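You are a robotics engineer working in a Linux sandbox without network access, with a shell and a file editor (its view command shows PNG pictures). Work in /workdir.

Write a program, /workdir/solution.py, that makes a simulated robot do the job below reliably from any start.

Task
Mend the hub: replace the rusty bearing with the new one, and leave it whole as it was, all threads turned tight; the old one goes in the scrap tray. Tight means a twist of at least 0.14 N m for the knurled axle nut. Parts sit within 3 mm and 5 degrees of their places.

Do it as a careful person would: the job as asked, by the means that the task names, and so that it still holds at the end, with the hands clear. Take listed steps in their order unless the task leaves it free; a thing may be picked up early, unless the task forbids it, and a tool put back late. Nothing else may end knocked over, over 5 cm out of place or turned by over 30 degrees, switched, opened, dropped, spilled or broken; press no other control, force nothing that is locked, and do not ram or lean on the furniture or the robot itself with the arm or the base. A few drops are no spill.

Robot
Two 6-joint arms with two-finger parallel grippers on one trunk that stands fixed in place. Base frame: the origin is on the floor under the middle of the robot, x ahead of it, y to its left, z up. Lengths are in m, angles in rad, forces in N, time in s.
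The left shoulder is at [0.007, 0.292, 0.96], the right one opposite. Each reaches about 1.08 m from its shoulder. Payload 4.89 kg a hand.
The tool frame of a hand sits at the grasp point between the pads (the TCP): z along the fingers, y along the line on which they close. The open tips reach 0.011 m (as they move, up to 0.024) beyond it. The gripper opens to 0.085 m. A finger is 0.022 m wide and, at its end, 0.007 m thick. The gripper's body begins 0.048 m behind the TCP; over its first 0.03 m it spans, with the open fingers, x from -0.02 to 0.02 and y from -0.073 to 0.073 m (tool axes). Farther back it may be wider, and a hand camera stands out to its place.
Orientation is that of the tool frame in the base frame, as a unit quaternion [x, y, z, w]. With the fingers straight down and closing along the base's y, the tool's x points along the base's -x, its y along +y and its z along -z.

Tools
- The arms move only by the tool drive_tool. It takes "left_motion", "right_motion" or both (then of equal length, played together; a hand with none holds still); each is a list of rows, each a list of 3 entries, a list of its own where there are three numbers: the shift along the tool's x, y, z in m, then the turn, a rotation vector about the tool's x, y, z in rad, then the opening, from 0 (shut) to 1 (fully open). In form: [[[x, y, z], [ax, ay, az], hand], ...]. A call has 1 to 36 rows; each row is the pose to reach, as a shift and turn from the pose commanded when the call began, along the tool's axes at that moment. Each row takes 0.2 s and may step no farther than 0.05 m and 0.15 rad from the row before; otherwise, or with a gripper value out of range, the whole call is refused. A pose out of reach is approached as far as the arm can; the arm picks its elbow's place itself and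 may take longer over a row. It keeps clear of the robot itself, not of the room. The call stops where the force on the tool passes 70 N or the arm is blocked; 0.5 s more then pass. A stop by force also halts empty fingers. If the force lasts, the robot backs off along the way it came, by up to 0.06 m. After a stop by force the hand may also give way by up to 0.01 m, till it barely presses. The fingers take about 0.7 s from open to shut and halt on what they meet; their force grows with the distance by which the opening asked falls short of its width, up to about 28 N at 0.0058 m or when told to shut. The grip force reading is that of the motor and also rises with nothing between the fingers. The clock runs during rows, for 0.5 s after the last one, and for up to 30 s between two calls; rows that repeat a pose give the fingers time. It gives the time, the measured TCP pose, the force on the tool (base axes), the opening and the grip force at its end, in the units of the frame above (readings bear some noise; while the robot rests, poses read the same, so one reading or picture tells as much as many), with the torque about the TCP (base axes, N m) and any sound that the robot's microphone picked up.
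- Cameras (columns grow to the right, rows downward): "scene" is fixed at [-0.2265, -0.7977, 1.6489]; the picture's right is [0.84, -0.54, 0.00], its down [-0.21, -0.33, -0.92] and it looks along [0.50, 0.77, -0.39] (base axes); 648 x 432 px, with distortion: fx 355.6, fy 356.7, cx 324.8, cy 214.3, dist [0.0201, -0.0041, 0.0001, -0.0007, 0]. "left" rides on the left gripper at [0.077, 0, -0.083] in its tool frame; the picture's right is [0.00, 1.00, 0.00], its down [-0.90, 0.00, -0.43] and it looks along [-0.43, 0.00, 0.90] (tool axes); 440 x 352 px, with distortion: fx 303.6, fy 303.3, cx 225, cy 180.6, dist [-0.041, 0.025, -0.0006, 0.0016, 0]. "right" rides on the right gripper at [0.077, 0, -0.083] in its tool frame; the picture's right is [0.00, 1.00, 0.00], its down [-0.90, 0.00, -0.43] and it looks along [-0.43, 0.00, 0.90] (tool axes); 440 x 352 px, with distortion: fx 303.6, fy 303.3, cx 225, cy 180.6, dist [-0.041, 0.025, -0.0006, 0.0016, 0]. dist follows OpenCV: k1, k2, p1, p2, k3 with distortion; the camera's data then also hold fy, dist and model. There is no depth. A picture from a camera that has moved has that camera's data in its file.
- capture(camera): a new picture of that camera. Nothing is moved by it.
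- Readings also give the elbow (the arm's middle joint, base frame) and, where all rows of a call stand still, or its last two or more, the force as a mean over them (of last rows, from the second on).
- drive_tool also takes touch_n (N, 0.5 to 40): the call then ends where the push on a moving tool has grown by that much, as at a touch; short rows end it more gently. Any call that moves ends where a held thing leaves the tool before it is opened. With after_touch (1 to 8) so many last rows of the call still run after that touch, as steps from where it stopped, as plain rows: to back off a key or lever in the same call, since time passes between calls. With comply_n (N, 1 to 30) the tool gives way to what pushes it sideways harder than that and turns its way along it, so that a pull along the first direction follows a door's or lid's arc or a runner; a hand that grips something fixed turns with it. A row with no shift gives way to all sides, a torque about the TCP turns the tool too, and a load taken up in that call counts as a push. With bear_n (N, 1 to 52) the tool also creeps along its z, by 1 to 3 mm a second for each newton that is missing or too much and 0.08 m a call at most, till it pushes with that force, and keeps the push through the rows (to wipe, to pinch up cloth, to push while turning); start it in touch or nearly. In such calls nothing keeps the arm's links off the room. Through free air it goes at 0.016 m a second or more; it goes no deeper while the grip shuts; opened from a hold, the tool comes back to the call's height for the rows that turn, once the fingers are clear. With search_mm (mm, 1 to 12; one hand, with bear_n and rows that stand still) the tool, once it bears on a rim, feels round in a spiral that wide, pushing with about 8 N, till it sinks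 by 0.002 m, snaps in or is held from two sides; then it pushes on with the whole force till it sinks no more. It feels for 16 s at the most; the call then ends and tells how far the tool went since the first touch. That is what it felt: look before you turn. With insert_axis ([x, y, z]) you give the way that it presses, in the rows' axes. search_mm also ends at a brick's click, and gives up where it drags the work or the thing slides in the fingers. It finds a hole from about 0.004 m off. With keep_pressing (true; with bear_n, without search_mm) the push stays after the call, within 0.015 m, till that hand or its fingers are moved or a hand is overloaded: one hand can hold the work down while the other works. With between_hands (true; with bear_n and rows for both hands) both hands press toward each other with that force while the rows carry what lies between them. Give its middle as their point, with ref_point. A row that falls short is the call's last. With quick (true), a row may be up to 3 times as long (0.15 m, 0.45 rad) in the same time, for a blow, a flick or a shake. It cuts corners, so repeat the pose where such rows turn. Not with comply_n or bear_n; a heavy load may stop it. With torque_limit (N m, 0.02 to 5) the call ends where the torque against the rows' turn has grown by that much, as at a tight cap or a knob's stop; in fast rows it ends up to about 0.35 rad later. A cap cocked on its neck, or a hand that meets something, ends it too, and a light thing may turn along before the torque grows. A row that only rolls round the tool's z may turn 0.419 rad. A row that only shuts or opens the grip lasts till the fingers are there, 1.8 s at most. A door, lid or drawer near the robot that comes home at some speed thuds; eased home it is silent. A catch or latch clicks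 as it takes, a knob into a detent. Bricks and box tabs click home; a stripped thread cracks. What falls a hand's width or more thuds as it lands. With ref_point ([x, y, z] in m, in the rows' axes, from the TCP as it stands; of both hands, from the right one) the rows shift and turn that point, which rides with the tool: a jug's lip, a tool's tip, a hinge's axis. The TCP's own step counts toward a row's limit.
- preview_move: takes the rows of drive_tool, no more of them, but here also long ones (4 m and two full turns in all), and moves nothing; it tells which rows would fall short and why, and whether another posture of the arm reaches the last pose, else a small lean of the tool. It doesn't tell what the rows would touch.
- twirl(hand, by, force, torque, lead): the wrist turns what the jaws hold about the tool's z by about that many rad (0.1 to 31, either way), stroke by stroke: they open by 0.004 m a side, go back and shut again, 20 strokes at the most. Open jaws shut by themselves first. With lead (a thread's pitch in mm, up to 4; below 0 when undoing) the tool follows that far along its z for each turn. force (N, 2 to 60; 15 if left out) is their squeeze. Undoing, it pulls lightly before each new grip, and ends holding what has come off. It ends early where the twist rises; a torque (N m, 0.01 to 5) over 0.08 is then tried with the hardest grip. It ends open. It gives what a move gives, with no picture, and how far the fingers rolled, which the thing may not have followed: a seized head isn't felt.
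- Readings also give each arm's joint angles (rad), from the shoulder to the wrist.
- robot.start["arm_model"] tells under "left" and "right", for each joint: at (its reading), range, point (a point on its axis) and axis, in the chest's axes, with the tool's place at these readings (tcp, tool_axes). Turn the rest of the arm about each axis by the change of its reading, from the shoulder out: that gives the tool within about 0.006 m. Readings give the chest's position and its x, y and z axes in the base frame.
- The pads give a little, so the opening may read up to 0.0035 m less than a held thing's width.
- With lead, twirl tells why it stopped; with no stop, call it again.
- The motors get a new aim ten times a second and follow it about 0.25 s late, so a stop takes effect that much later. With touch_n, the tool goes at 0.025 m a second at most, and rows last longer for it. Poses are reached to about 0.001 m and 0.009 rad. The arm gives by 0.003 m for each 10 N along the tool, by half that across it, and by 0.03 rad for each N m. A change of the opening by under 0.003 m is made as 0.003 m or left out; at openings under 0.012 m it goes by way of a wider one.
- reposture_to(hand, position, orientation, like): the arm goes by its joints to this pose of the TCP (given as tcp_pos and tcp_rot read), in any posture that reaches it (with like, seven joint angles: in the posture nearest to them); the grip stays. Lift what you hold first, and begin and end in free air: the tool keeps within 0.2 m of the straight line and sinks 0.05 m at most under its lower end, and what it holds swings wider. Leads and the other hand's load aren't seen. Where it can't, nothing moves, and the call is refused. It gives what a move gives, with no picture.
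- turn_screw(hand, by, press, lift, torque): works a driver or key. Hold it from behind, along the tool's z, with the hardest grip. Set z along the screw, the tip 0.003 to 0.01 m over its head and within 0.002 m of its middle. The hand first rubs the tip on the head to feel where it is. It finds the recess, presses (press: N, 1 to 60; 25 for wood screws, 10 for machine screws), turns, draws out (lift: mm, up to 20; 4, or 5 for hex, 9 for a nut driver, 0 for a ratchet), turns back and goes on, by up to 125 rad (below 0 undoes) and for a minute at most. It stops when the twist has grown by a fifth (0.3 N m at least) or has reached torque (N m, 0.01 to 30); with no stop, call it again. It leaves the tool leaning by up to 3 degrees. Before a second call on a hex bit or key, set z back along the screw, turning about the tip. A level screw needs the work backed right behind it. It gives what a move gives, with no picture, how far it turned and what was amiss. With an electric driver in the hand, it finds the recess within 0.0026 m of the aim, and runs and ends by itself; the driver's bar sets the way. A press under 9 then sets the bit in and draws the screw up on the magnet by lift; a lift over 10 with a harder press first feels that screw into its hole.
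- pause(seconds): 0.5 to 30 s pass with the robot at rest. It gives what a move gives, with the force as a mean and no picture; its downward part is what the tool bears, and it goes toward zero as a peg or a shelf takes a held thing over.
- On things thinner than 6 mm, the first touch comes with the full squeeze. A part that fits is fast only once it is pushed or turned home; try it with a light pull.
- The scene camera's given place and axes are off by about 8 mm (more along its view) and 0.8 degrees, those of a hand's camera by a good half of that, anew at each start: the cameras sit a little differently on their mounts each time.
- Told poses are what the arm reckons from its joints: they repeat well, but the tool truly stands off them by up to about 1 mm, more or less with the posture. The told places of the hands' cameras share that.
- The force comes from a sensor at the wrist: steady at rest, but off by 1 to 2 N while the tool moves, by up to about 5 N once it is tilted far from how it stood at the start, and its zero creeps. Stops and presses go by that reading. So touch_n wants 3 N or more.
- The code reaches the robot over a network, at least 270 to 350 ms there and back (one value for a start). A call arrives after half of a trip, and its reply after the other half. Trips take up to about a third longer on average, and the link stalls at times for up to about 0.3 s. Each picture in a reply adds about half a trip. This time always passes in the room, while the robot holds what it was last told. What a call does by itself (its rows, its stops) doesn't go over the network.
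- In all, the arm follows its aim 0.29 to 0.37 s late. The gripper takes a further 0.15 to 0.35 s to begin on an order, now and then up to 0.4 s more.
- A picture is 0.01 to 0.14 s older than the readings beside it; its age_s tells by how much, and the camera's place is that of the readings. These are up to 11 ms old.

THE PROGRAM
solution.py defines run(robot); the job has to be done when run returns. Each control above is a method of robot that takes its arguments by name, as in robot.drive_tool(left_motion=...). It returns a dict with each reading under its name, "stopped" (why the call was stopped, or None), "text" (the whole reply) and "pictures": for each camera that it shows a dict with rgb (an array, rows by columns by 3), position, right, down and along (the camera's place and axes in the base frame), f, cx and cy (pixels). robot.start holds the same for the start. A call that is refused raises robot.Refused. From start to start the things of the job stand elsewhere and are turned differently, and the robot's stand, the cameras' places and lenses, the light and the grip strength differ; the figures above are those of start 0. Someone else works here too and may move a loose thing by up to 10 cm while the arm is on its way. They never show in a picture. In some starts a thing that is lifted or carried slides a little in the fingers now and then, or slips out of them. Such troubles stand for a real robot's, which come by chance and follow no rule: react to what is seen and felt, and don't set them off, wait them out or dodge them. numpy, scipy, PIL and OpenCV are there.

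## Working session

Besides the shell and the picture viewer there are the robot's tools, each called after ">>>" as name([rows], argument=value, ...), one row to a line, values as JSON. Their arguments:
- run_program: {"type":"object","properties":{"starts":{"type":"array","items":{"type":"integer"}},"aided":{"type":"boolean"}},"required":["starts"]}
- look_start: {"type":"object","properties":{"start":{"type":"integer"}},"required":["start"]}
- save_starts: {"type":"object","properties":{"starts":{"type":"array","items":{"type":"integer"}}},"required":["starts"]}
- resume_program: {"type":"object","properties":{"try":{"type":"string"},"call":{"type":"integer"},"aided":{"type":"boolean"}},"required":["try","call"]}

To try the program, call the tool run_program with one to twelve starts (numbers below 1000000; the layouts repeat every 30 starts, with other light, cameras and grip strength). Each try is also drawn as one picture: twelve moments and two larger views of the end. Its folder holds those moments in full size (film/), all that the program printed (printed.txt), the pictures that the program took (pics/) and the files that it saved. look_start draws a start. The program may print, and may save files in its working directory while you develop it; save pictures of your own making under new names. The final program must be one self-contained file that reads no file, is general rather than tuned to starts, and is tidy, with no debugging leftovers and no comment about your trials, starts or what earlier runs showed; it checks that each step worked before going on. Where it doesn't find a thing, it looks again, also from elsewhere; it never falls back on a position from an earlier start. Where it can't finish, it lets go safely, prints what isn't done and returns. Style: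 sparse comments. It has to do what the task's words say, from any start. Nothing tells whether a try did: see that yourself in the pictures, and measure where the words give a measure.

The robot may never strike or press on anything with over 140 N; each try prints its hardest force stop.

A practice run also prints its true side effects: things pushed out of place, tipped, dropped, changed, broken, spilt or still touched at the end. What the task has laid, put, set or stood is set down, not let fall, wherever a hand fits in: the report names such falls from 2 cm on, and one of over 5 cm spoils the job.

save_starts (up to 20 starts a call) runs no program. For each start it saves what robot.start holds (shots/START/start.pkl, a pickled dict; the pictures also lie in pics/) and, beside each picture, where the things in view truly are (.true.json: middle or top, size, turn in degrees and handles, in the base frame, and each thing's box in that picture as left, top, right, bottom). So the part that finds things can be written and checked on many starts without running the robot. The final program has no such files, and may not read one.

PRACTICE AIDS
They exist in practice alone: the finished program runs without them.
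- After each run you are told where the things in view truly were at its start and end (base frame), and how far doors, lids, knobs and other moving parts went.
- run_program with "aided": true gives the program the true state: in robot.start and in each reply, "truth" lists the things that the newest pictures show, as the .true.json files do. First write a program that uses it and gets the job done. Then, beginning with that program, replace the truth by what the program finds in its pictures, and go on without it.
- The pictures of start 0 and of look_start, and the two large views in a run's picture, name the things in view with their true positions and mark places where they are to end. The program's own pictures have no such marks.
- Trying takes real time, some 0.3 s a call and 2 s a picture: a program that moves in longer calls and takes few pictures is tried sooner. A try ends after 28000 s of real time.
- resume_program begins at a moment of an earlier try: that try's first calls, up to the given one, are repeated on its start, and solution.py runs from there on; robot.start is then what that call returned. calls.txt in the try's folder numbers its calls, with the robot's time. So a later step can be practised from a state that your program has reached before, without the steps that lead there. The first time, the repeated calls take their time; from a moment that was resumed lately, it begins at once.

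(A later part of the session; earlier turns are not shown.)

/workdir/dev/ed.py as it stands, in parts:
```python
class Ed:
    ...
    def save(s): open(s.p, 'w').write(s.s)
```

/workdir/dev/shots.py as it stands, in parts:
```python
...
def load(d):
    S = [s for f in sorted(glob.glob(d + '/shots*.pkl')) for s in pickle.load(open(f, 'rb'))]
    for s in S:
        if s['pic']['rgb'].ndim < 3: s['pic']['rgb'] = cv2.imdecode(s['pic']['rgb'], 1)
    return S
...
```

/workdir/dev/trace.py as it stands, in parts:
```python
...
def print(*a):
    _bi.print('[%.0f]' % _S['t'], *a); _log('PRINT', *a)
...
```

View /tmp/end027.png

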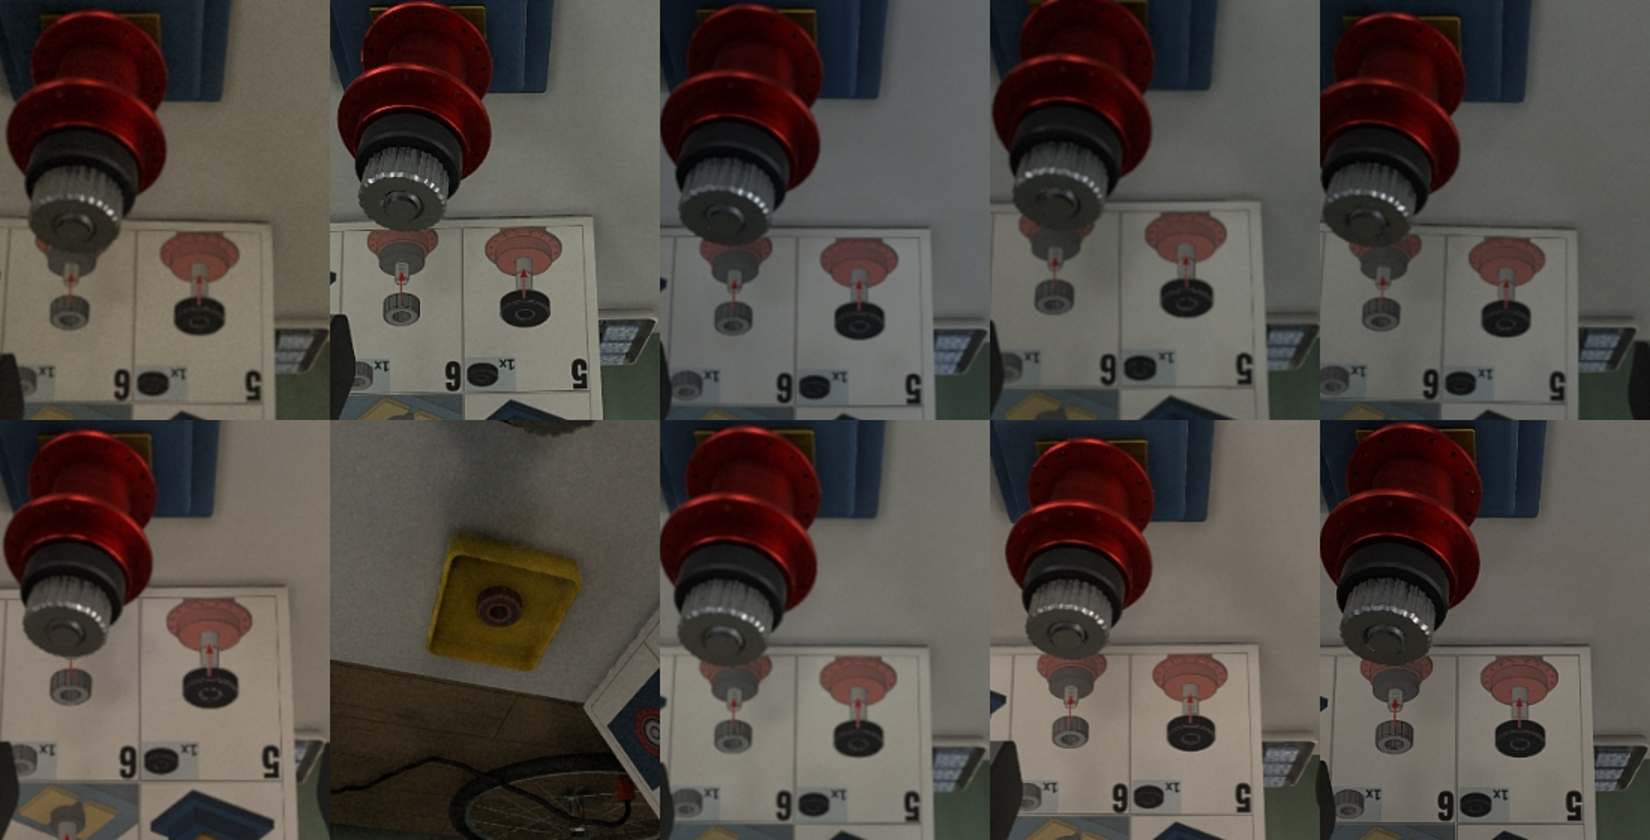

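>>> run_program(starts=[220,221,222,223,224,225,226,227,228,229])

```text
start 220: the program ran to its end; ended at 928 s after 342 calls; force stops 0; side effects: hb shell on the floor; picture: runs/028_start220/film.png
truly, at the start (base frame, m): new bearing middle [0.577, -0.106, 0.855], turned -165.0 degrees; hub shell middle [0.59, -0.21, 0.932], turned -90.0 degrees; dust cover middle [0.59, -0.21, 0.972], turned -90.0 degrees; knurled axle nut middle [0.59, -0.21, 0.986], turned -90.0 degrees; scrap top [0.63, -0.4, 0.854], turned -90.0 degrees; scrap tray middle [0.63, -0.4, 0.861], turned -90.0 degrees; axle vise middle [0.59, -0.21, 0.922], turned -90.0 degrees
truly, at the end (base frame, m): new bearing middle [0.59, -0.21, 0.901], turned -104.0 degrees; spacer sleeve middle [0.59, -0.209, 0.931], turned -81.0 degrees; hub shell middle [0.275, -0.393, 0.029], turned -116.0 degrees; dust cover middle [0.61, -0.02, 0.856], turned -90.0 degrees; knurled axle nut middle [0.47, -0.28, 0.857], turned 48.0 degrees; rusty bearing middle [0.632, -0.4, 0.859], turned -90.0 degrees; scrap top [0.63, -0.4, 0.854], turned -90.0 degrees; foot pump pedal middle [0.4, -0.69, 0.867], turned to -0.0 degrees (shut 0.0, open 24.0); scrap tray middle [0.63, -0.4, 0.861], turned -90.0 degrees; tumble dryer start button middle [0.389, -0.465, 0.76], slid to -0.0 (shut 0.0, open 0.002)
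truly, parts that move: tumble dryer program dial turns from 0 (shut) to 315 (open) degrees: -0 at the start, -0 to 0.3 on the way, 0.3 at the end; tumble dryer water tank slides from 0 (shut) to 200 (open) mm: 0 at the start, 0 to 0 on the way, 0 at the end; tumble dryer power button slides from 0 (shut) to 2 (open) mm: -0 at the start, -0 to -0 on the way, -0 at the end; tumble dryer start button slides from 0 (shut) to 2 (open) mm: -0 at the start, -0 to -0 on the way, -0 at the end; foot pump pedal turns from 0 (shut) to 24 (open) degrees: -0 at the start, -0 to -0 on the way, -0 at the end; tumble dryer door turns from 0 (shut) to 130 (open) degrees: 0 at the start, 0 to 0 on the way, 0 at the end; washing machine start button slides from 0 (shut) to 2 (open) mm: -0 at the start, -0 to -0 on the way, -0 at the end; washing machine power button slides from 0 (shut) to 2 (open) mm: -0 at the start, -0 to -0 on the way, -0 at the end
Setback: the hub shell slipped.
Stopped, as the hub shell was not found. Not done: fit the hub shell; fit the dust cover; tighten the axle nut; leave the rusty bearing in the scrap tray.

start 221: the program ran to its end; ended at 1217 s after 427 calls; force stops 0; side effects: none; picture: runs/028_start221/film.png
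truly, at the start (base frame, m): new bearing middle [0.764, 0.062, 0.855], turned -160.0 degrees; hub shell middle [0.69, -0.16, 0.932], turned -90.0 degrees; dust cover middle [0.69, -0.16, 0.972], turned -90.0 degrees; knurled axle nut middle [0.69, -0.16, 0.986], turned -90.0 degrees; scrap top [0.73, -0.35, 0.854], turned -90.0 degrees; foot pump pedal middle [0.5, -0.64, 0.867], turned to -0.0 degrees (shut 0.0, open 24.0); scrap tray middle [0.73, -0.35, 0.861], turned -90.0 degrees; tumble dryer start button middle [0.489, -0.415, 0.76], slid to -0.0 (shut 0.0, open 0.002); tumble dryer power button middle [0.489, -0.31, 0.76], slid to -0.0 (shut 0.0, open 0.002)
truly, at the end (base frame, m): new bearing middle [0.69, -0.16, 0.901], turned -116.0 degrees; hub shell middle [0.69, -0.16, 0.932], turned -90.0 degrees; dust cover middle [0.69, -0.16, 0.972], turned -90.0 degrees; knurled axle nut middle [0.69, -0.16, 0.986], turned 48.0 degrees; rusty bearing middle [0.732, -0.351, 0.859], turned -90.0 degrees; scrap top [0.73, -0.35, 0.854], turned -90.0 degrees; foot pump pedal middle [0.5, -0.64, 0.867], turned to -0.0 degrees (shut 0.0, open 24.0)
truly, parts that move: foot pump pedal turns from 0 (shut) to 24 (open) degrees: -0 at the start, -0 to -0 on the way, -0 at the end; tumble dryer start button slides from 0 (shut) to 2 (open) mm: -0 at the start, -0 to -0 on the way, -0 at the end; tumble dryer power button slides from 0 (shut) to 2 (open) mm: -0 at the start, -0 to -0 on the way, -0 at the end; tumble dryer program dial turns from 0 (shut) to 315 (open) degrees: -0 at the start, -0 to -0 on the way, -0 at the end; tumble dryer water tank slides from 0 (shut) to 200 (open) mm: 0 at the start, 0 to 0 on the way, 0 at the end; tumble dryer door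 turns from 0 (shut) to 130 (open) degrees: 0 at the start, 0 to 0 on the way, 0 at the end; washing machine start button slides from 0 (shut) to 2 (open) mm: -0 at the start, -0 to -0 on the way, -0 at the end; washing machine power button slides from 0 (shut) to 2 (open) mm: -0 at the start, -0 to -0 on the way, -0 at the end
The hub is mended.

start 222: the program ran to its end; ended at 1220 s after 419 calls; force stops 0; side effects: none; picture: runs/028_start222/film.png
truly, at the start (base frame, m): new bearing middle [0.716, 0.011, 0.855], turned -155.0 degrees; hub shell middle [0.64, -0.11, 0.932], turned -90.0 degrees; dust cover middle [0.64, -0.11, 0.972], turned -90.0 degrees; knurled axle nut middle [0.64, -0.11, 0.986], turned -90.0 degrees; scrap top [0.68, -0.3, 0.854], turned -90.0 degrees; scrap tray middle [0.68, -0.3, 0.861], turned -90.0 degrees; tumble dryer water tank middle [0.513, 0.078, 0.768], slid to 0.0 (shut 0.0, open 0.2); foot pump pedal middle [0.45, -0.59, 0.867], turned to -0.0 degrees (shut 0.0, open 24.0); washing machine start button middle [0.464, 0.275, 0.76], slid to -0.0 (shut 0.0, open 0.002); axle vise middle [0.64, -0.11, 0.922], turned -90.0 degrees; tumble dryer start button middle [0.439, -0.365, 0.76], slid to -0.0 (shut 0.0, open 0.002); tumble dryer power button middle [0.439, -0.26, 0.76], slid to -0.0 (shut 0.0, open 0.002)
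truly, at the end (base frame, m): new bearing middle [0.64, -0.11, 0.901], turned -167.0 degrees; hub shell middle [0.64, -0.11, 0.932], turned -90.0 degrees; rusty bearing middle [0.682, -0.301, 0.859], turned -90.0 degrees; scrap top [0.68, -0.3, 0.854], turned -90.0 degrees; foot pump pedal middle [0.45, -0.59, 0.867], turned to -0.0 degrees (shut 0.0, open 24.0)
truly, parts that move: tumble dryer water tank slides from 0 (shut) to 200 (open) mm: 0 at the start, 0 to 0 on the way, 0 at the end; foot pump pedal turns from 0 (shut) to 24 (open) degrees: -0 at the start, -0 to -0 on the way, -0 at the end; washing machine start button slides from 0 (shut) to 2 (open) mm: -0 at the start, -0 to -0 on the way, -0 at the end; tumble dryer start button slides from 0 (shut) to 2 (open) mm: -0 at the start, -0 to -0 on the way, -0 at the end; tumble dryer power button slides from 0 (shut) to 2 (open) mm: -0 at the start, -0 to -0 on the way, -0 at the end; tumble dryer program dial turns from 0 (shut) to 315 (open) degrees: -0 at the start, -0 to -0 on the way, -0 at the end; tumble dryer door turns from 0 (shut) to 130 (open) degrees: 0 at the start, 0 to 0 on the way, 0 at the end; washing machine power button slides from 0 (shut) to 2 (open) mm: -0 at the start, -0 to -0 on the way, -0 at the end
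The hub is mended.

start 223: the program ran to its end; ended at 1292 s after 444 calls; force stops 0; side effects: none; picture: runs/028_start223/film.png
truly, at the start (base frame, m): new bearing middle [0.512, -0.041, 0.855], turned 91.0 degrees; hub shell middle [0.64, -0.11, 0.932], turned -90.0 degrees; dust cover middle [0.64, -0.11, 0.972], turned -90.0 degrees; knurled axle nut middle [0.64, -0.11, 0.986], turned -90.0 degrees; scrap top [0.68, -0.3, 0.854], turned -90.0 degrees; scrap tray middle [0.68, -0.3, 0.861], turned -90.0 degrees; tumble dryer water tank middle [0.513, 0.079, 0.768], slid to 0.0 (shut 0.0, open 0.2); axle vise middle [0.64, -0.11, 0.922], turned -90.0 degrees; washing machine start button middle [0.464, 0.275, 0.76], slid to -0.0 (shut 0.0, open 0.002); foot pump pedal middle [0.45, -0.59, 0.867], turned to -0.0 degrees (shut 0.0, open 24.0)
truly, at the end (base frame, m): new bearing middle [0.64, -0.11, 0.901], turned 91.0 degrees; hub shell middle [0.64, -0.11, 0.932], turned -90.0 degrees; dust cover middle [0.64, -0.11, 0.972], turned -78.0 degrees; knurled axle nut middle [0.64, -0.11, 0.986], turned 75.0 degrees; rusty bearing middle [0.682, -0.3, 0.859], turned -75.0 degrees; scrap top [0.68, -0.3, 0.854], turned -90.0 degrees; foot pump pedal middle [0.45, -0.59, 0.867], turned to -0.0 degrees (shut 0.0, open 24.0)
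truly, parts that move: tumble dryer water tank slides from 0 (shut) to 200 (open) mm: 0 at the start, 0 to 0 on the way, 0 at the end; washing machine start button slides from 0 (shut) to 2 (open) mm: -0 at the start, -0 to -0 on the way, -0 at the end; foot pump pedal turns from 0 (shut) to 24 (open) degrees: -0 at the start, -0 to -0 on the way, -0 at the end; tumble dryer program dial turns from 0 (shut) to 315 (open) degrees: -0 at the start, -0 to -0 on the way, -0 at the end; tumble dryer door turns from 0 (shut) to 130 (open) degrees: 0 at the start, 0 to 0 on the way, 0 at the end; tumble dryer power button slides from 0 (shut) to 2 (open) mm: -0 at the start, -0 to -0 on the way, -0 at the end; washing machine power button slides from 0 (shut) to 2 (open) mm: -0 at the start, -0 to -0 on the way, -0 at the end; tumble dryer start button slides from 0 (shut) to 2 (open) mm: -0 at the start, -0 to -0 on the way, -0 at the end
Setback: the dust cover has been moved.
The hub is mended.

start 224: the program ran to its end; ended at 1220 s after 421 calls; force stops 0; side effects: none; picture: runs/028_start224/film.png
truly, at the start (base frame, m): new bearing middle [0.662, 0.065, 0.855], turned -167.0 degrees; hub shell middle [0.64, -0.11, 0.932], turned -90.0 degrees; dust cover middle [0.64, -0.11, 0.972], turned -90.0 degrees; knurled axle nut middle [0.64, -0.11, 0.986], turned -90.0 degrees; scrap top [0.68, -0.3, 0.854], turned -90.0 degrees; scrap tray middle [0.68, -0.3, 0.861], turned -90.0 degrees; axle vise middle [0.64, -0.11, 0.922], turned -90.0 degrees; foot pump pedal middle [0.45, -0.59, 0.867], turned to -0.0 degrees (shut 0.0, open 24.0); tumble dryer start button middle [0.439, -0.365, 0.76], slid to -0.0 (shut 0.0, open 0.002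); tumble dryer power button middle [0.439, -0.26, 0.76], slid to -0.0 (shut 0.0, open 0.002); tumble dryer water tank middle [0.513, 0.079, 0.768], slid to 0.0 (shut 0.0, open 0.2); leaflet middle [0.899, -0.2, 0.978], turned -90.0 degrees
truly, at the end (base frame, m): new bearing middle [0.64, -0.11, 0.901], turned -152.0 degrees; hub shell middle [0.64, -0.11, 0.932], turned -90.0 degrees; dust cover middle [0.64, -0.11, 0.972], turned -90.0 degrees; knurled axle nut middle [0.64, -0.11, 0.986], turned 73.0 degrees; rusty bearing middle [0.682, -0.3, 0.859], turned -75.0 degrees; scrap top [0.68, -0.3, 0.854], turned -90.0 degrees; foot pump pedal middle [0.45, -0.59, 0.867], turned to -0.0 degrees (shut 0.0, open 24.0)
truly, parts that move: foot pump pedal turns from 0 (shut) to 24 (open) degrees: -0 at the start, -0 to -0 on the way, -0 at the end; tumble dryer start button slides from 0 (shut) to 2 (open) mm: -0 at the start, -0 to -0 on the way, -0 at the end; tumble dryer power button slides from 0 (shut) to 2 (open) mm: -0 at the start, -0 to -0 on the way, -0 at the end; tumble dryer water tank slides from 0 (shut) to 200 (open) mm: 0 at the start, 0 to 0 on the way, 0 at the end; tumble dryer program dial turns from 0 (shut) to 315 (open) degrees: -0 at the start, -0 to -0 on the way, -0 at the end; tumble dryer door turns from 0 (shut) to 130 (open) degrees: 0 at the start, 0 to 0 on the way, 0 at the end; washing machine start button slides from 0 (shut) to 2 (open) mm: -0 at the start, -0 to -0 on the way, -0 at the end; washing machine power button slides from 0 (shut) to 2 (open) mm: -0 at the start, -0 to -0 on the way, -0 at the end
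The hub is mended.

start 225: the program ran to its end; ended at 1205 s after 442 calls; force stops 0; side effects: none; picture: runs/028_start225/film.png
truly, at the start (base frame, m): new bearing middle [0.632, 0.057, 0.855], turned 48.0 degrees; hub shell middle [0.64, -0.11, 0.932], turned -90.0 degrees; dust cover middle [0.64, -0.11, 0.972], turned -90.0 degrees; knurled axle nut middle [0.64, -0.11, 0.986], turned -90.0 degrees; scrap top [0.68, -0.3, 0.854], turned -90.0 degrees; scrap tray middle [0.68, -0.3, 0.861], turned -90.0 degrees; axle vise middle [0.64, -0.11, 0.922], turned -90.0 degrees
truly, at the end (base frame, m): new bearing middle [0.64, -0.11, 0.901], turned 48.0 degrees; hub shell middle [0.64, -0.11, 0.932], turned -90.0 degrees; dust cover middle [0.64, -0.11, 0.972], turned -90.0 degrees; knurled axle nut middle [0.64, -0.11, 0.986], turned -105.0 degrees; rusty bearing middle [0.682, -0.301, 0.859], turned -60.0 degrees; scrap top [0.68, -0.3, 0.854], turned -90.0 degrees; foot pump pedal middle [0.45, -0.59, 0.867], turned to -0.0 degrees (shut 0.0, open 24.0)
truly, parts that move: tumble dryer program dial turns from 0 (shut) to 315 (open) degrees: -0 at the start, -0 to -0 on the way, -0 at the end; tumble dryer water tank slides from 0 (shut) to 200 (open) mm: 0 at the start, 0 to 0 on the way, 0 at the end; tumble dryer power button slides from 0 (shut) to 2 (open) mm: -0 at the start, -0 to -0 on the way, -0 at the end; tumble dryer start button slides from 0 (shut) to 2 (open) mm: -0 at the start, -0 to -0 on the way, -0 at the end; foot pump pedal turns from 0 (shut) to 24 (open) degrees: -0 at the start, -0 to -0 on the way, -0 at the end; tumble dryer door turns from 0 (shut) to 130 (open) degrees: 0 at the start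, 0 to 0 on the way, 0 at the end; washing machine start button slides from 0 (shut) to 2 (open) mm: -0 at the start, -0 to -0 on the way, -0 at the end; washing machine power button slides from 0 (shut) to 2 (open) mm: -0 at the start, -0 to -0 on the way, -0 at the end
The hub is mended.

start 226: the program ran to its end; ended at 1245 s after 435 calls; force stops 0; side effects: none; picture: runs/028_start226/film.png
truly, at the start (base frame, m): new bearing middle [0.586, 0.0, 0.855], turned 109.0 degrees; hub shell middle [0.54, -0.16, 0.932], turned -90.0 degrees; dust cover middle [0.54, -0.16, 0.972], turned -90.0 degrees; knurled axle nut middle [0.54, -0.16, 0.986], turned -90.0 degrees; scrap top [0.58, -0.35, 0.854], turned -90.0 degrees; axle vise middle [0.54, -0.16, 0.922], turned -90.0 degrees; scrap tray middle [0.58, -0.35, 0.861], turned -90.0 degrees; tumble dryer water tank middle [0.413, 0.029, 0.768], slid to 0.0 (shut 0.0, open 0.2); leaflet middle [0.78, -0.255, 0.978], turned -88.0 degrees; tumble dryer program dial middle [0.331, -0.155, 0.776], turned to -0.0 degrees (shut 0.0, open 315.0); foot pump pedal middle [0.35, -0.64, 0.867], turned to -0.0 degrees (shut 0.0, open 24.0)
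truly, at the end (base frame, m): new bearing middle [0.54, -0.16, 0.901], turned 105.0 degrees; hub shell middle [0.54, -0.16, 0.932], turned -90.0 degrees; dust cover middle [0.54, -0.16, 0.972], turned -90.0 degrees; knurled axle nut middle [0.54, -0.16, 0.986], turned -104.0 degrees; rusty bearing middle [0.581, -0.349, 0.859], turned -75.0 degrees; scrap top [0.58, -0.35, 0.854], turned -90.0 degrees; foot pump pedal middle [0.35, -0.64, 0.867], turned to -0.0 degrees (shut 0.0, open 24.0); scrap tray middle [0.58, -0.35, 0.861], turned -90.0 degrees
truly, parts that move: tumble dryer water tank slides from 0 (shut) to 200 (open) mm: 0 at the start, 0 to 0 on the way, 0 at the end; tumble dryer program dial turns from 0 (shut) to 315 (open) degrees: -0 at the start, -0 to -0 on the way, -0 at the end; foot pump pedal turns from 0 (shut) to 24 (open) degrees: -0 at the start, -0 to -0 on the way, -0 at the end; tumble dryer power button slides from 0 (shut) to 2 (open) mm: -0 at the start, -0 to -0 on the way, -0 at the end; tumble dryer door turns from 0 (shut) to 130 (open) degrees: 0 at the start, 0 to 0 on the way, 0 at the end; tumble dryer start button slides from 0 (shut) to 2 (open) mm: -0 at the start, -0 to -0 on the way, -0 at the end; washing machine start button slides from 0 (shut) to 2 (open) mm: -0 at the start, -0 to -0 on the way, -0 at the end; washing machine power button slides from 0 (shut) to 2 (open) mm: -0 at the start, -0 to -0 on the way, -0 at the end
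The hub is mended.

start 227: the program ran to its end; ended at 1275 s after 420 calls; force stops 0; side effects: none; picture: runs/028_start227/film.png
truly, at the start (base frame, m): new bearing middle [0.616, 0.101, 0.855], turned -66.0 degrees; hub shell middle [0.64, -0.11, 0.932], turned -90.0 degrees; dust cover middle [0.64, -0.11, 0.972], turned -90.0 degrees; knurled axle nut middle [0.64, -0.11, 0.986], turned -90.0 degrees; scrap top [0.68, -0.3, 0.854], turned -90.0 degrees; scrap tray middle [0.68, -0.3, 0.861], turned -90.0 degrees; axle vise middle [0.64, -0.11, 0.922], turned -90.0 degrees; tumble dryer water tank middle [0.513, 0.079, 0.768], slid to 0.0 (shut 0.0, open 0.2); foot pump pedal middle [0.45, -0.59, 0.867], turned to -0.0 degrees (shut 0.0, open 24.0); washing machine start button middle [0.464, 0.275, 0.76], slid to -0.0 (shut 0.0, open 0.002); tumble dryer start button middle [0.439, -0.365, 0.76], slid to -0.0 (shut 0.0, open 0.002); tumble dryer power button middle [0.439, -0.26, 0.76], slid to -0.0 (shut 0.0, open 0.002); tumble dryer program dial middle [0.431, -0.105, 0.776], turned to -0.0 degrees (shut 0.0, open 315.0)
truly, at the end (base frame, m): new bearing middle [0.64, -0.11, 0.901], turned -67.0 degrees; hub shell middle [0.64, -0.11, 0.932], turned -90.0 degrees; dust cover middle [0.64, -0.11, 0.972], turned -90.0 degrees; knurled axle nut middle [0.64, -0.11, 0.986], turned -102.0 degrees; rusty bearing middle [0.682, -0.3, 0.859], turned -90.0 degrees; scrap top [0.68, -0.3, 0.854], turned -90.0 degrees; foot pump pedal middle [0.45, -0.59, 0.867], turned to -0.0 degrees (shut 0.0, open 24.0)
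truly, parts that move: tumble dryer water tank slides from 0 (shut) to 200 (open) mm: 0 at the start, 0 to 0 on the way, 0 at the end; foot pump pedal turns from 0 (shut) to 24 (open) degrees: -0 at the start, -0 to -0 on the way, -0 at the end; washing machine start button slides from 0 (shut) to 2 (open) mm: -0 at the start, -0 to -0 on the way, -0 at the end; tumble dryer start button slides from 0 (shut) to 2 (open) mm: -0 at the start, -0 to -0 on the way, -0 at the end; tumble dryer power button slides from 0 (shut) to 2 (open) mm: -0 at the start, -0 to -0 on the way, -0 at the end; tumble dryer program dial turns from 0 (shut) to 315 (open) degrees: -0 at the start, -0 to -0 on the way, -0 at the end; tumble dryer door turns from 0 (shut) to 130 (open) degrees: 0 at the start, 0 to 0 on the way, 0 at the end; washing machine power button slides from 0 (shut) to 2 (open) mm: -0 at the start, -0 to -0 on the way, -0 at the end
The hub is mended.

start 228: the program ran to its end; ended at 1249 s after 447 calls; force stops 0; side effects: none; picture: runs/028_start228/film.png
truly, at the start (base frame, m): new bearing middle [0.633, 0.097, 0.855], turned -151.0 degrees; hub shell middle [0.64, -0.11, 0.932], turned -90.0 degrees; dust cover middle [0.64, -0.11, 0.972], turned -90.0 degrees; knurled axle nut middle [0.64, -0.11, 0.986], turned -90.0 degrees; scrap top [0.68, -0.3, 0.854], turned -90.0 degrees
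truly, at the end (base frame, m): new bearing middle [0.64, -0.11, 0.901], turned -151.0 degrees; hub shell middle [0.64, -0.11, 0.932], turned -90.0 degrees; dust cover middle [0.64, -0.11, 0.972], turned -90.0 degrees; knurled axle nut middle [0.64, -0.11, 0.986], turned -118.0 degrees; rusty bearing middle [0.682, -0.3, 0.859], turned -75.0 degrees; scrap top [0.68, -0.3, 0.854], turned -90.0 degrees; foot pump pedal middle [0.45, -0.59, 0.867], turned to -0.0 degrees (shut 0.0, open 24.0)
truly, parts that move: tumble dryer program dial turns from 0 (shut) to 315 (open) degrees: -0 at the start, -0 to -0 on the way, -0 at the end; tumble dryer water tank slides from 0 (shut) to 200 (open) mm: 0 at the start, 0 to 0 on the way, 0 at the end; tumble dryer power button slides from 0 (shut) to 2 (open) mm: -0 at the start, -0 to -0 on the way, -0 at the end; tumble dryer start button slides from 0 (shut) to 2 (open) mm: -0 at the start, -0 to -0 on the way, -0 at the end; foot pump pedal turns from 0 (shut) to 24 (open) degrees: -0 at the start, -0 to -0 on the way, -0 at the end; tumble dryer door turns from 0 (shut) to 130 (open) degrees: 0 at the start, 0 to 0 on the way, 0 at the end; washing machine start button slides from 0 (shut) to 2 (open) mm: -0 at the start, -0 to -0 on the way, -0 at the end; washing machine power button slides from 0 (shut) to 2 (open) mm: -0 at the start, -0 to -0 on the way, -0 at the end
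The hub is mended.

start 229: the program ran to its end; ended at 1306 s after 442 calls; force stops 0; side effects: none; picture: runs/028_start229/film.png
truly, at the start (base frame, m): new bearing middle [0.555, -0.07, 0.855], turned 137.0 degrees; hub shell middle [0.64, -0.11, 0.932], turned -90.0 degrees; dust cover middle [0.64, -0.11, 0.972], turned -90.0 degrees; knurled axle nut middle [0.64, -0.11, 0.986], turned -90.0 degrees; scrap top [0.68, -0.3, 0.854], turned -90.0 degrees; axle vise middle [0.64, -0.11, 0.922], turned -90.0 degrees; scrap tray middle [0.68, -0.3, 0.861], turned -90.0 degrees; tumble dryer water tank middle [0.513, 0.078, 0.768], slid to 0.0 (shut 0.0, open 0.2); foot pump pedal middle [0.45, -0.59, 0.867], turned to -0.0 degrees (shut 0.0, open 24.0); tumble dryer program dial middle [0.431, -0.105, 0.776], turned to -0.0 degrees (shut 0.0, open 315.0)
truly, at the end (base frame, m): new bearing middle [0.64, -0.11, 0.901], turned 136.0 degrees; hub shell middle [0.64, -0.11, 0.932], turned -91.0 degrees; dust cover middle [0.64, -0.11, 0.972], turned -90.0 degrees; knurled axle nut middle [0.64, -0.11, 0.986], turned 75.0 degrees; scrap top [0.68, -0.3, 0.854], turned -90.0 degrees; foot pump pedal middle [0.45, -0.59, 0.867], turned to -0.0 degrees (shut 0.0, open 24.0)
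truly, parts that move: tumble dryer water tank slides from 0 (shut) to 200 (open) mm: 0 at the start, 0 to 0 on the way, 0 at the end; foot pump pedal turns from 0 (shut) to 24 (open) degrees: -0 at the start, -0 to -0 on the way, -0 at the end; tumble dryer program dial turns from 0 (shut) to 315 (open) degrees: -0 at the start, -0 to -0 on the way, -0 at the end; tumble dryer power button slides from 0 (shut) to 2 (open) mm: -0 at the start, -0 to -0 on the way, -0 at the end; tumble dryer start button slides from 0 (shut) to 2 (open) mm: -0 at the start, -0 to -0 on the way, -0 at the end; tumble dryer door turns from 0 (shut) to 130 (open) degrees: 0 at the start, 0 to 0 on the way, 0 at the end; washing machine start button slides from 0 (shut) to 2 (open) mm: -0 at the start, -0 to -0 on the way, -0 at the end; washing machine power button slides from 0 (shut) to 2 (open) mm: -0 at the start, -0 to -0 on the way, -0 at the end
Setback: the hub shell has been moved.
The hub is mended.
```

```bash
cd /workdir; md5sum solution.py final_027.py.txt; ls runs | tail -12; ls runs/028_start220/film runs/028_start220/pics | tail -60 | tr '\n' ' '; cat runs/028_start220/printed.txt; sed -n 285,345p runs/028_start220/calls.txt | tr '\n' ';'
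```

```text
8e9123fbef012339a82cacc2996cd0ed  solution.py
8e9123fbef012339a82cacc2996cd0ed  final_027.py.txt
027_start218
027_start219
028_start220
028_start221
028_start222
028_start223
028_start224
028_start225
028_start226
028_start227
028_start228
028_start229
258_right.json 258_right.png 260_right.json 260_right.png 262_right.json 262_right.png 267_right.json 267_right.png 279_right.json 279_right.png 280_right.json 280_right.png 293_right.json 293_right.png 295_right.json 295_right.png 297_right.json 297_right.png 299_right.json 299_right.png 304_right.json 304_right.png 316_right.json 316_right.png 317_right.json 317_right.png 331_right.json 331_right.png 333_right.json 333_right.png 336_right.json 336_right.png 338_right.json 338_right.png 343_right.json 343_right.png 355_right.json 355_right.png 357_right.json 357_right.png 359_right.json 359_right.png 361_right.json 361_right.png 363_right.json 363_right.png 366_right.json 366_right.png 368_right.json 368_right.png 370_right.json 370_right.png 372_right.json 372_right.png 375_right.json 375_right.png 378_right.json 378_right.png 381_right.json 381_right.png Setback: the hub shell slipped.
Stopped, as the hub shell was not found. Not done: fit the hub shell; fit the dust cover; tighten the axle nut; leave the rusty bearing in the scrap tray.
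285 817.2 s drive_tool;286 824.2 s drive_tool;287 827.6 s drive_tool;288 835.2 s drive_tool;289 836.9 s drive_tool;290 838.5 s drive_tool;291 840.3 s drive_tool;292 842.0 s drive_tool;293 842.4 s capture;294 844.4 s drive_tool;295 844.7 s capture;296 847.0 s drive_tool;297 847.3 s capture;298 849.7 s drive_tool;299 850.1 s capture;300 850.8 s preview_move;301 851.2 s preview_move;302 853.5 s drive_tool;303 856.9 s drive_tool;304 857.2 s capture;305 861.0 s drive_tool;306 862.2 s drive_tool;307 863.4 s drive_tool;308 864.5 s drive_tool;309 865.7 s drive_tool;310 866.9 s drive_tool;311 869.3 s drive_tool;312 869.6 s preview_move;313 873.5 s drive_tool;314 875.3 s drive_tool;315 877.1 s drive_tool;316 877.5 s capture;317 879.0 s drive_tool;318 879.4 s capture;319 881.5 s drive_tool;320 881.8 s capture;321 884.9 s drive_tool;322 885.3 s capture;323 888.9 s drive_tool;324 889.3 s capture;325 893.1 s drive_tool;326 893.4 s capture;327 896.2 s drive_tool;328 896.6 s capture;329 899.9 s drive_tool;330 900.2 s capture;331 903.6 s drive_tool;332 903.9 s capture;333 907.3 s drive_tool;334 910.2 s drive_tool;335 910.6 s capture;336 914.4 s drive_tool;337 917.0 s drive_tool;338 917.4 s capture;339 921.4 s drive_tool;340 923.8 s drive_tool;341 924.1 s capture;342 927.4 s drive_tool;
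```

View /workdir/runs/028_start220/film.png

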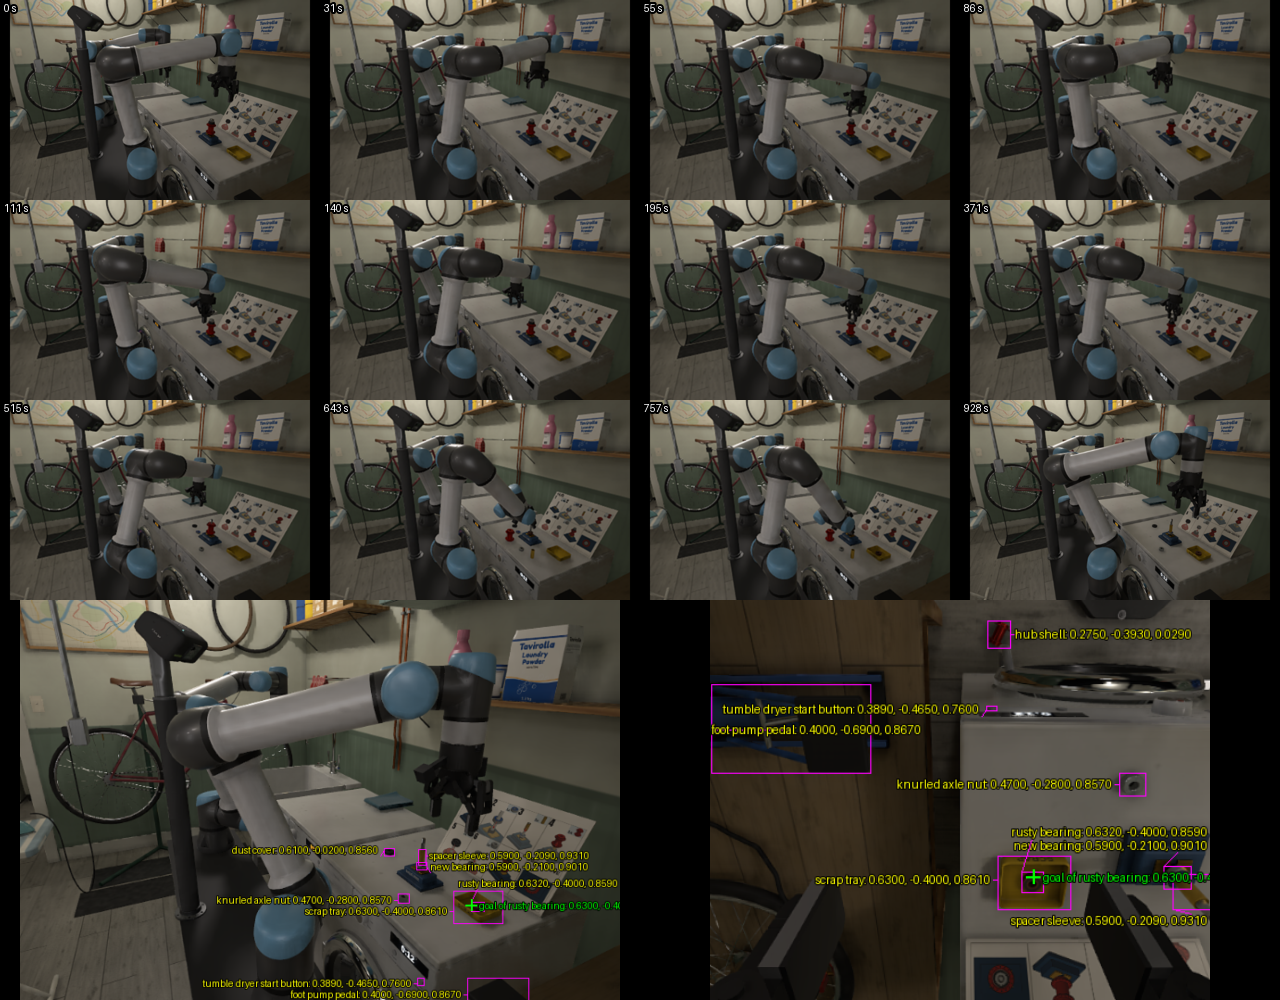

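```bash
cd /workdir && python3 - <<'E'
from PIL import Image, ImageDraw
import glob, json
def pics(d): return sorted(glob.glob(f'runs/{d}/pics/*_right.png'),key=lambda f:int(f.split('/')[-1].split('_')[0]))
fs=[f'runs/028_start220/pics/{n}_right.png' for n in (331,343,355,359)]
fs+=pics('028_start222')[-4:]+pics('028_start229')[-4:]
W=Image.new('RGB',(440*4,352*3))
for i,f in enumerate(fs):
    m=Image.open(f).convert('RGB'); ImageDraw.Draw(m).text((4,4),f[5:],fill='yellow'); W.paste(m,((i%4)*440,(i//4)*352))
W.save('/tmp/s028.png')
for n in (331,343,355): print(n,json.load(open(f'runs/028_start220/pics/{n}_right.json')).get('position'))
E
ls dev; sed -n 1,60p dev/drops.py; ls runs/*/drops.txt 2>/dev/null | wc -l
```

```text
331 [0.5197, -0.2436, 1.1337]
343 [0.3953, -0.1587, 1.0579]
355 [0.3827, -0.1938, 1.1327]
aided1.py
dims.py
drops.py
ed.py
explore1.py
explore2.py
explore3.py
explore4.py
explore5.py
explore6.py
explore7.py
explore8.py
explore9.py
flips.py
lg.sh
lib.py
mont.py
nutax.py
odd.py
off1.py
off2.py
quiet.py
replay.py
shots.py
trace.py
vis.py
wedge.py
def _experiment(robot):
    job = Job(robot); hand = job.right
    rng = np.random.default_rng(int(robot.start['right_tcp_pos'][0] * 1e4 + robot.start['pictures']['right']['f'] * 100))
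    job.survey(); steps = job.steps(); out = open('drops.txt', 'w'); lost = []
    def true(shape):
        tr = _S['full'].get(_TN.get(shape.name, shape.name))
        return 'true(t%+.0f) %s tilt %s' % (tr[0] - _S['t'], np.round(np.array(tr[1]['centre']) - job.hub, 3), tr[1].get('tilt')) if tr else 'no truth'
    def trials(shapes, count):
        shapes = list(shapes)
        for k in range(count):
            if not shapes or _S['t'] > 2600: return
            shape = shapes[k % len(shapes)]
            try:
                job.until(shape, lambda b: b.grounded, job.park)
                if not job.attempt(lambda: job.take(job.at[shape], (SLANT,) if shape in (NEW, RUSTY) else (0,))): continue
                mode = rng.choice(['high', 'tip']) if shape == SHELL else rng.choice(['high', 'edge', 'edge'])
                spot = job.at[TRAY].foot if shape == RUSTY else job.free_spots()[0]
                way = unit((spot - job.hub) * FLAT)
                if mode == 'high': at = job.hub + way * rng.uniform(0.03, 0.11) + Z * (AXLE.height + 0.012)
                elif mode == 'tip': at = spot + Z * 0.03
                else:
                    u, e = rng.uniform(-1, 1), rng.uniform(0.0, 0.012)
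                    at = job.hub + [(-0.045 - e, 0.06 * u, 0), (0.045 * u, 0.06 + e, 0), (0.045 * u, -0.06 - e, 0), (0.045 + e, 0.06 * u, 0)][rng.choice([0, 0, 1, 1, 2, 2, 3])] + Z * rng.uniform(0.04, 0.06)
                pose = job.pose_for(at)
                if pose is None: job.put_aside(); continue
                if mode == 'tip':
                    hand.go(pose[0] + Z * 0.03, pose[1]); r = spin(Z * rng.uniform(-1.4, 1.4)) @ spin(Y * rng.choice([-0.6, 0.6])) @ DOWN
                    pose = at + Z * 0.02 - r @ hand.load.middle, r
                if not job.attempt(lambda: hand.go(*pose)): continue
            except Failure as e:
                _bi.print('SKIP', shape.name, e, file=out, flush=True); shapes.remove(shape); job.recover(); continue
            v = 0.035 * (mode == 'high'); hand.opening = shape.width + 0.008; hand.load = None
            hand.drive([hand.row(hand.aim + way * v * 0.2 * i, hand.aim_rot) for i in range(1, 5)]); t0 = _S['t']
            job.at[shape] = job.resting(shape, at, np.eye(3)); job.wary = True
            _log('DROP', shape.name, 0.035, 0.1)
            robot.pause(seconds=2); job.recover()
            res = ''
            try:
                b = job.locate(shape); job.wary = False
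                res = 'found %s tilt %.0f G%d | %s' % (np.round(b.middle - job.hub, 3), np.degrees(b.tilt), b.grounded, true(shape))
                if not b.grounded or apart(b.middle, job.hub) > 0.2 or job.in_tray(b):
                    job.wary = not job.attempt(lambda: job.park(b)); job.until(shape, lambda b: b.grounded, job.park); res += ' | restood in %.0f s %s' % (_S['t'] - t0, true(shape))
            except Failure as e:
                res += ' FAIL %s | %s' % (e, true(shape)); shapes.remove(shape); lost.append(shape); job.recover()
                if 'not found' in str(e): job.at.pop(shape, None)
            _bi.print('%5.0f %-14s %s d %.3f' % (t0, shape.name, mode, apart(at, job.hub)), res, file=out, flush=True)
    for s in steps[:2]: job.until(*s[1:])
    trials((NUT, COVER), 6)
    for s in steps[2:4]: job.until(*s[1:])
    job.until(RUSTY, lambda b: b.grounded, job.park)
    trials((NEW, RUSTY, SPACER, SHELL), 12)
    if not lost:
        try: job.do = None; [job.until(*s[1:]) for s in job.steps()[:5]]; [job.until(*s[1:]) for s in steps[5:]]; _bi.print('DONE', file=out, flush=True)
        except Failure as e: _bi.print('JOB FAIL', e, file=out, flush=True)
    job.hand.rest()
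24
```

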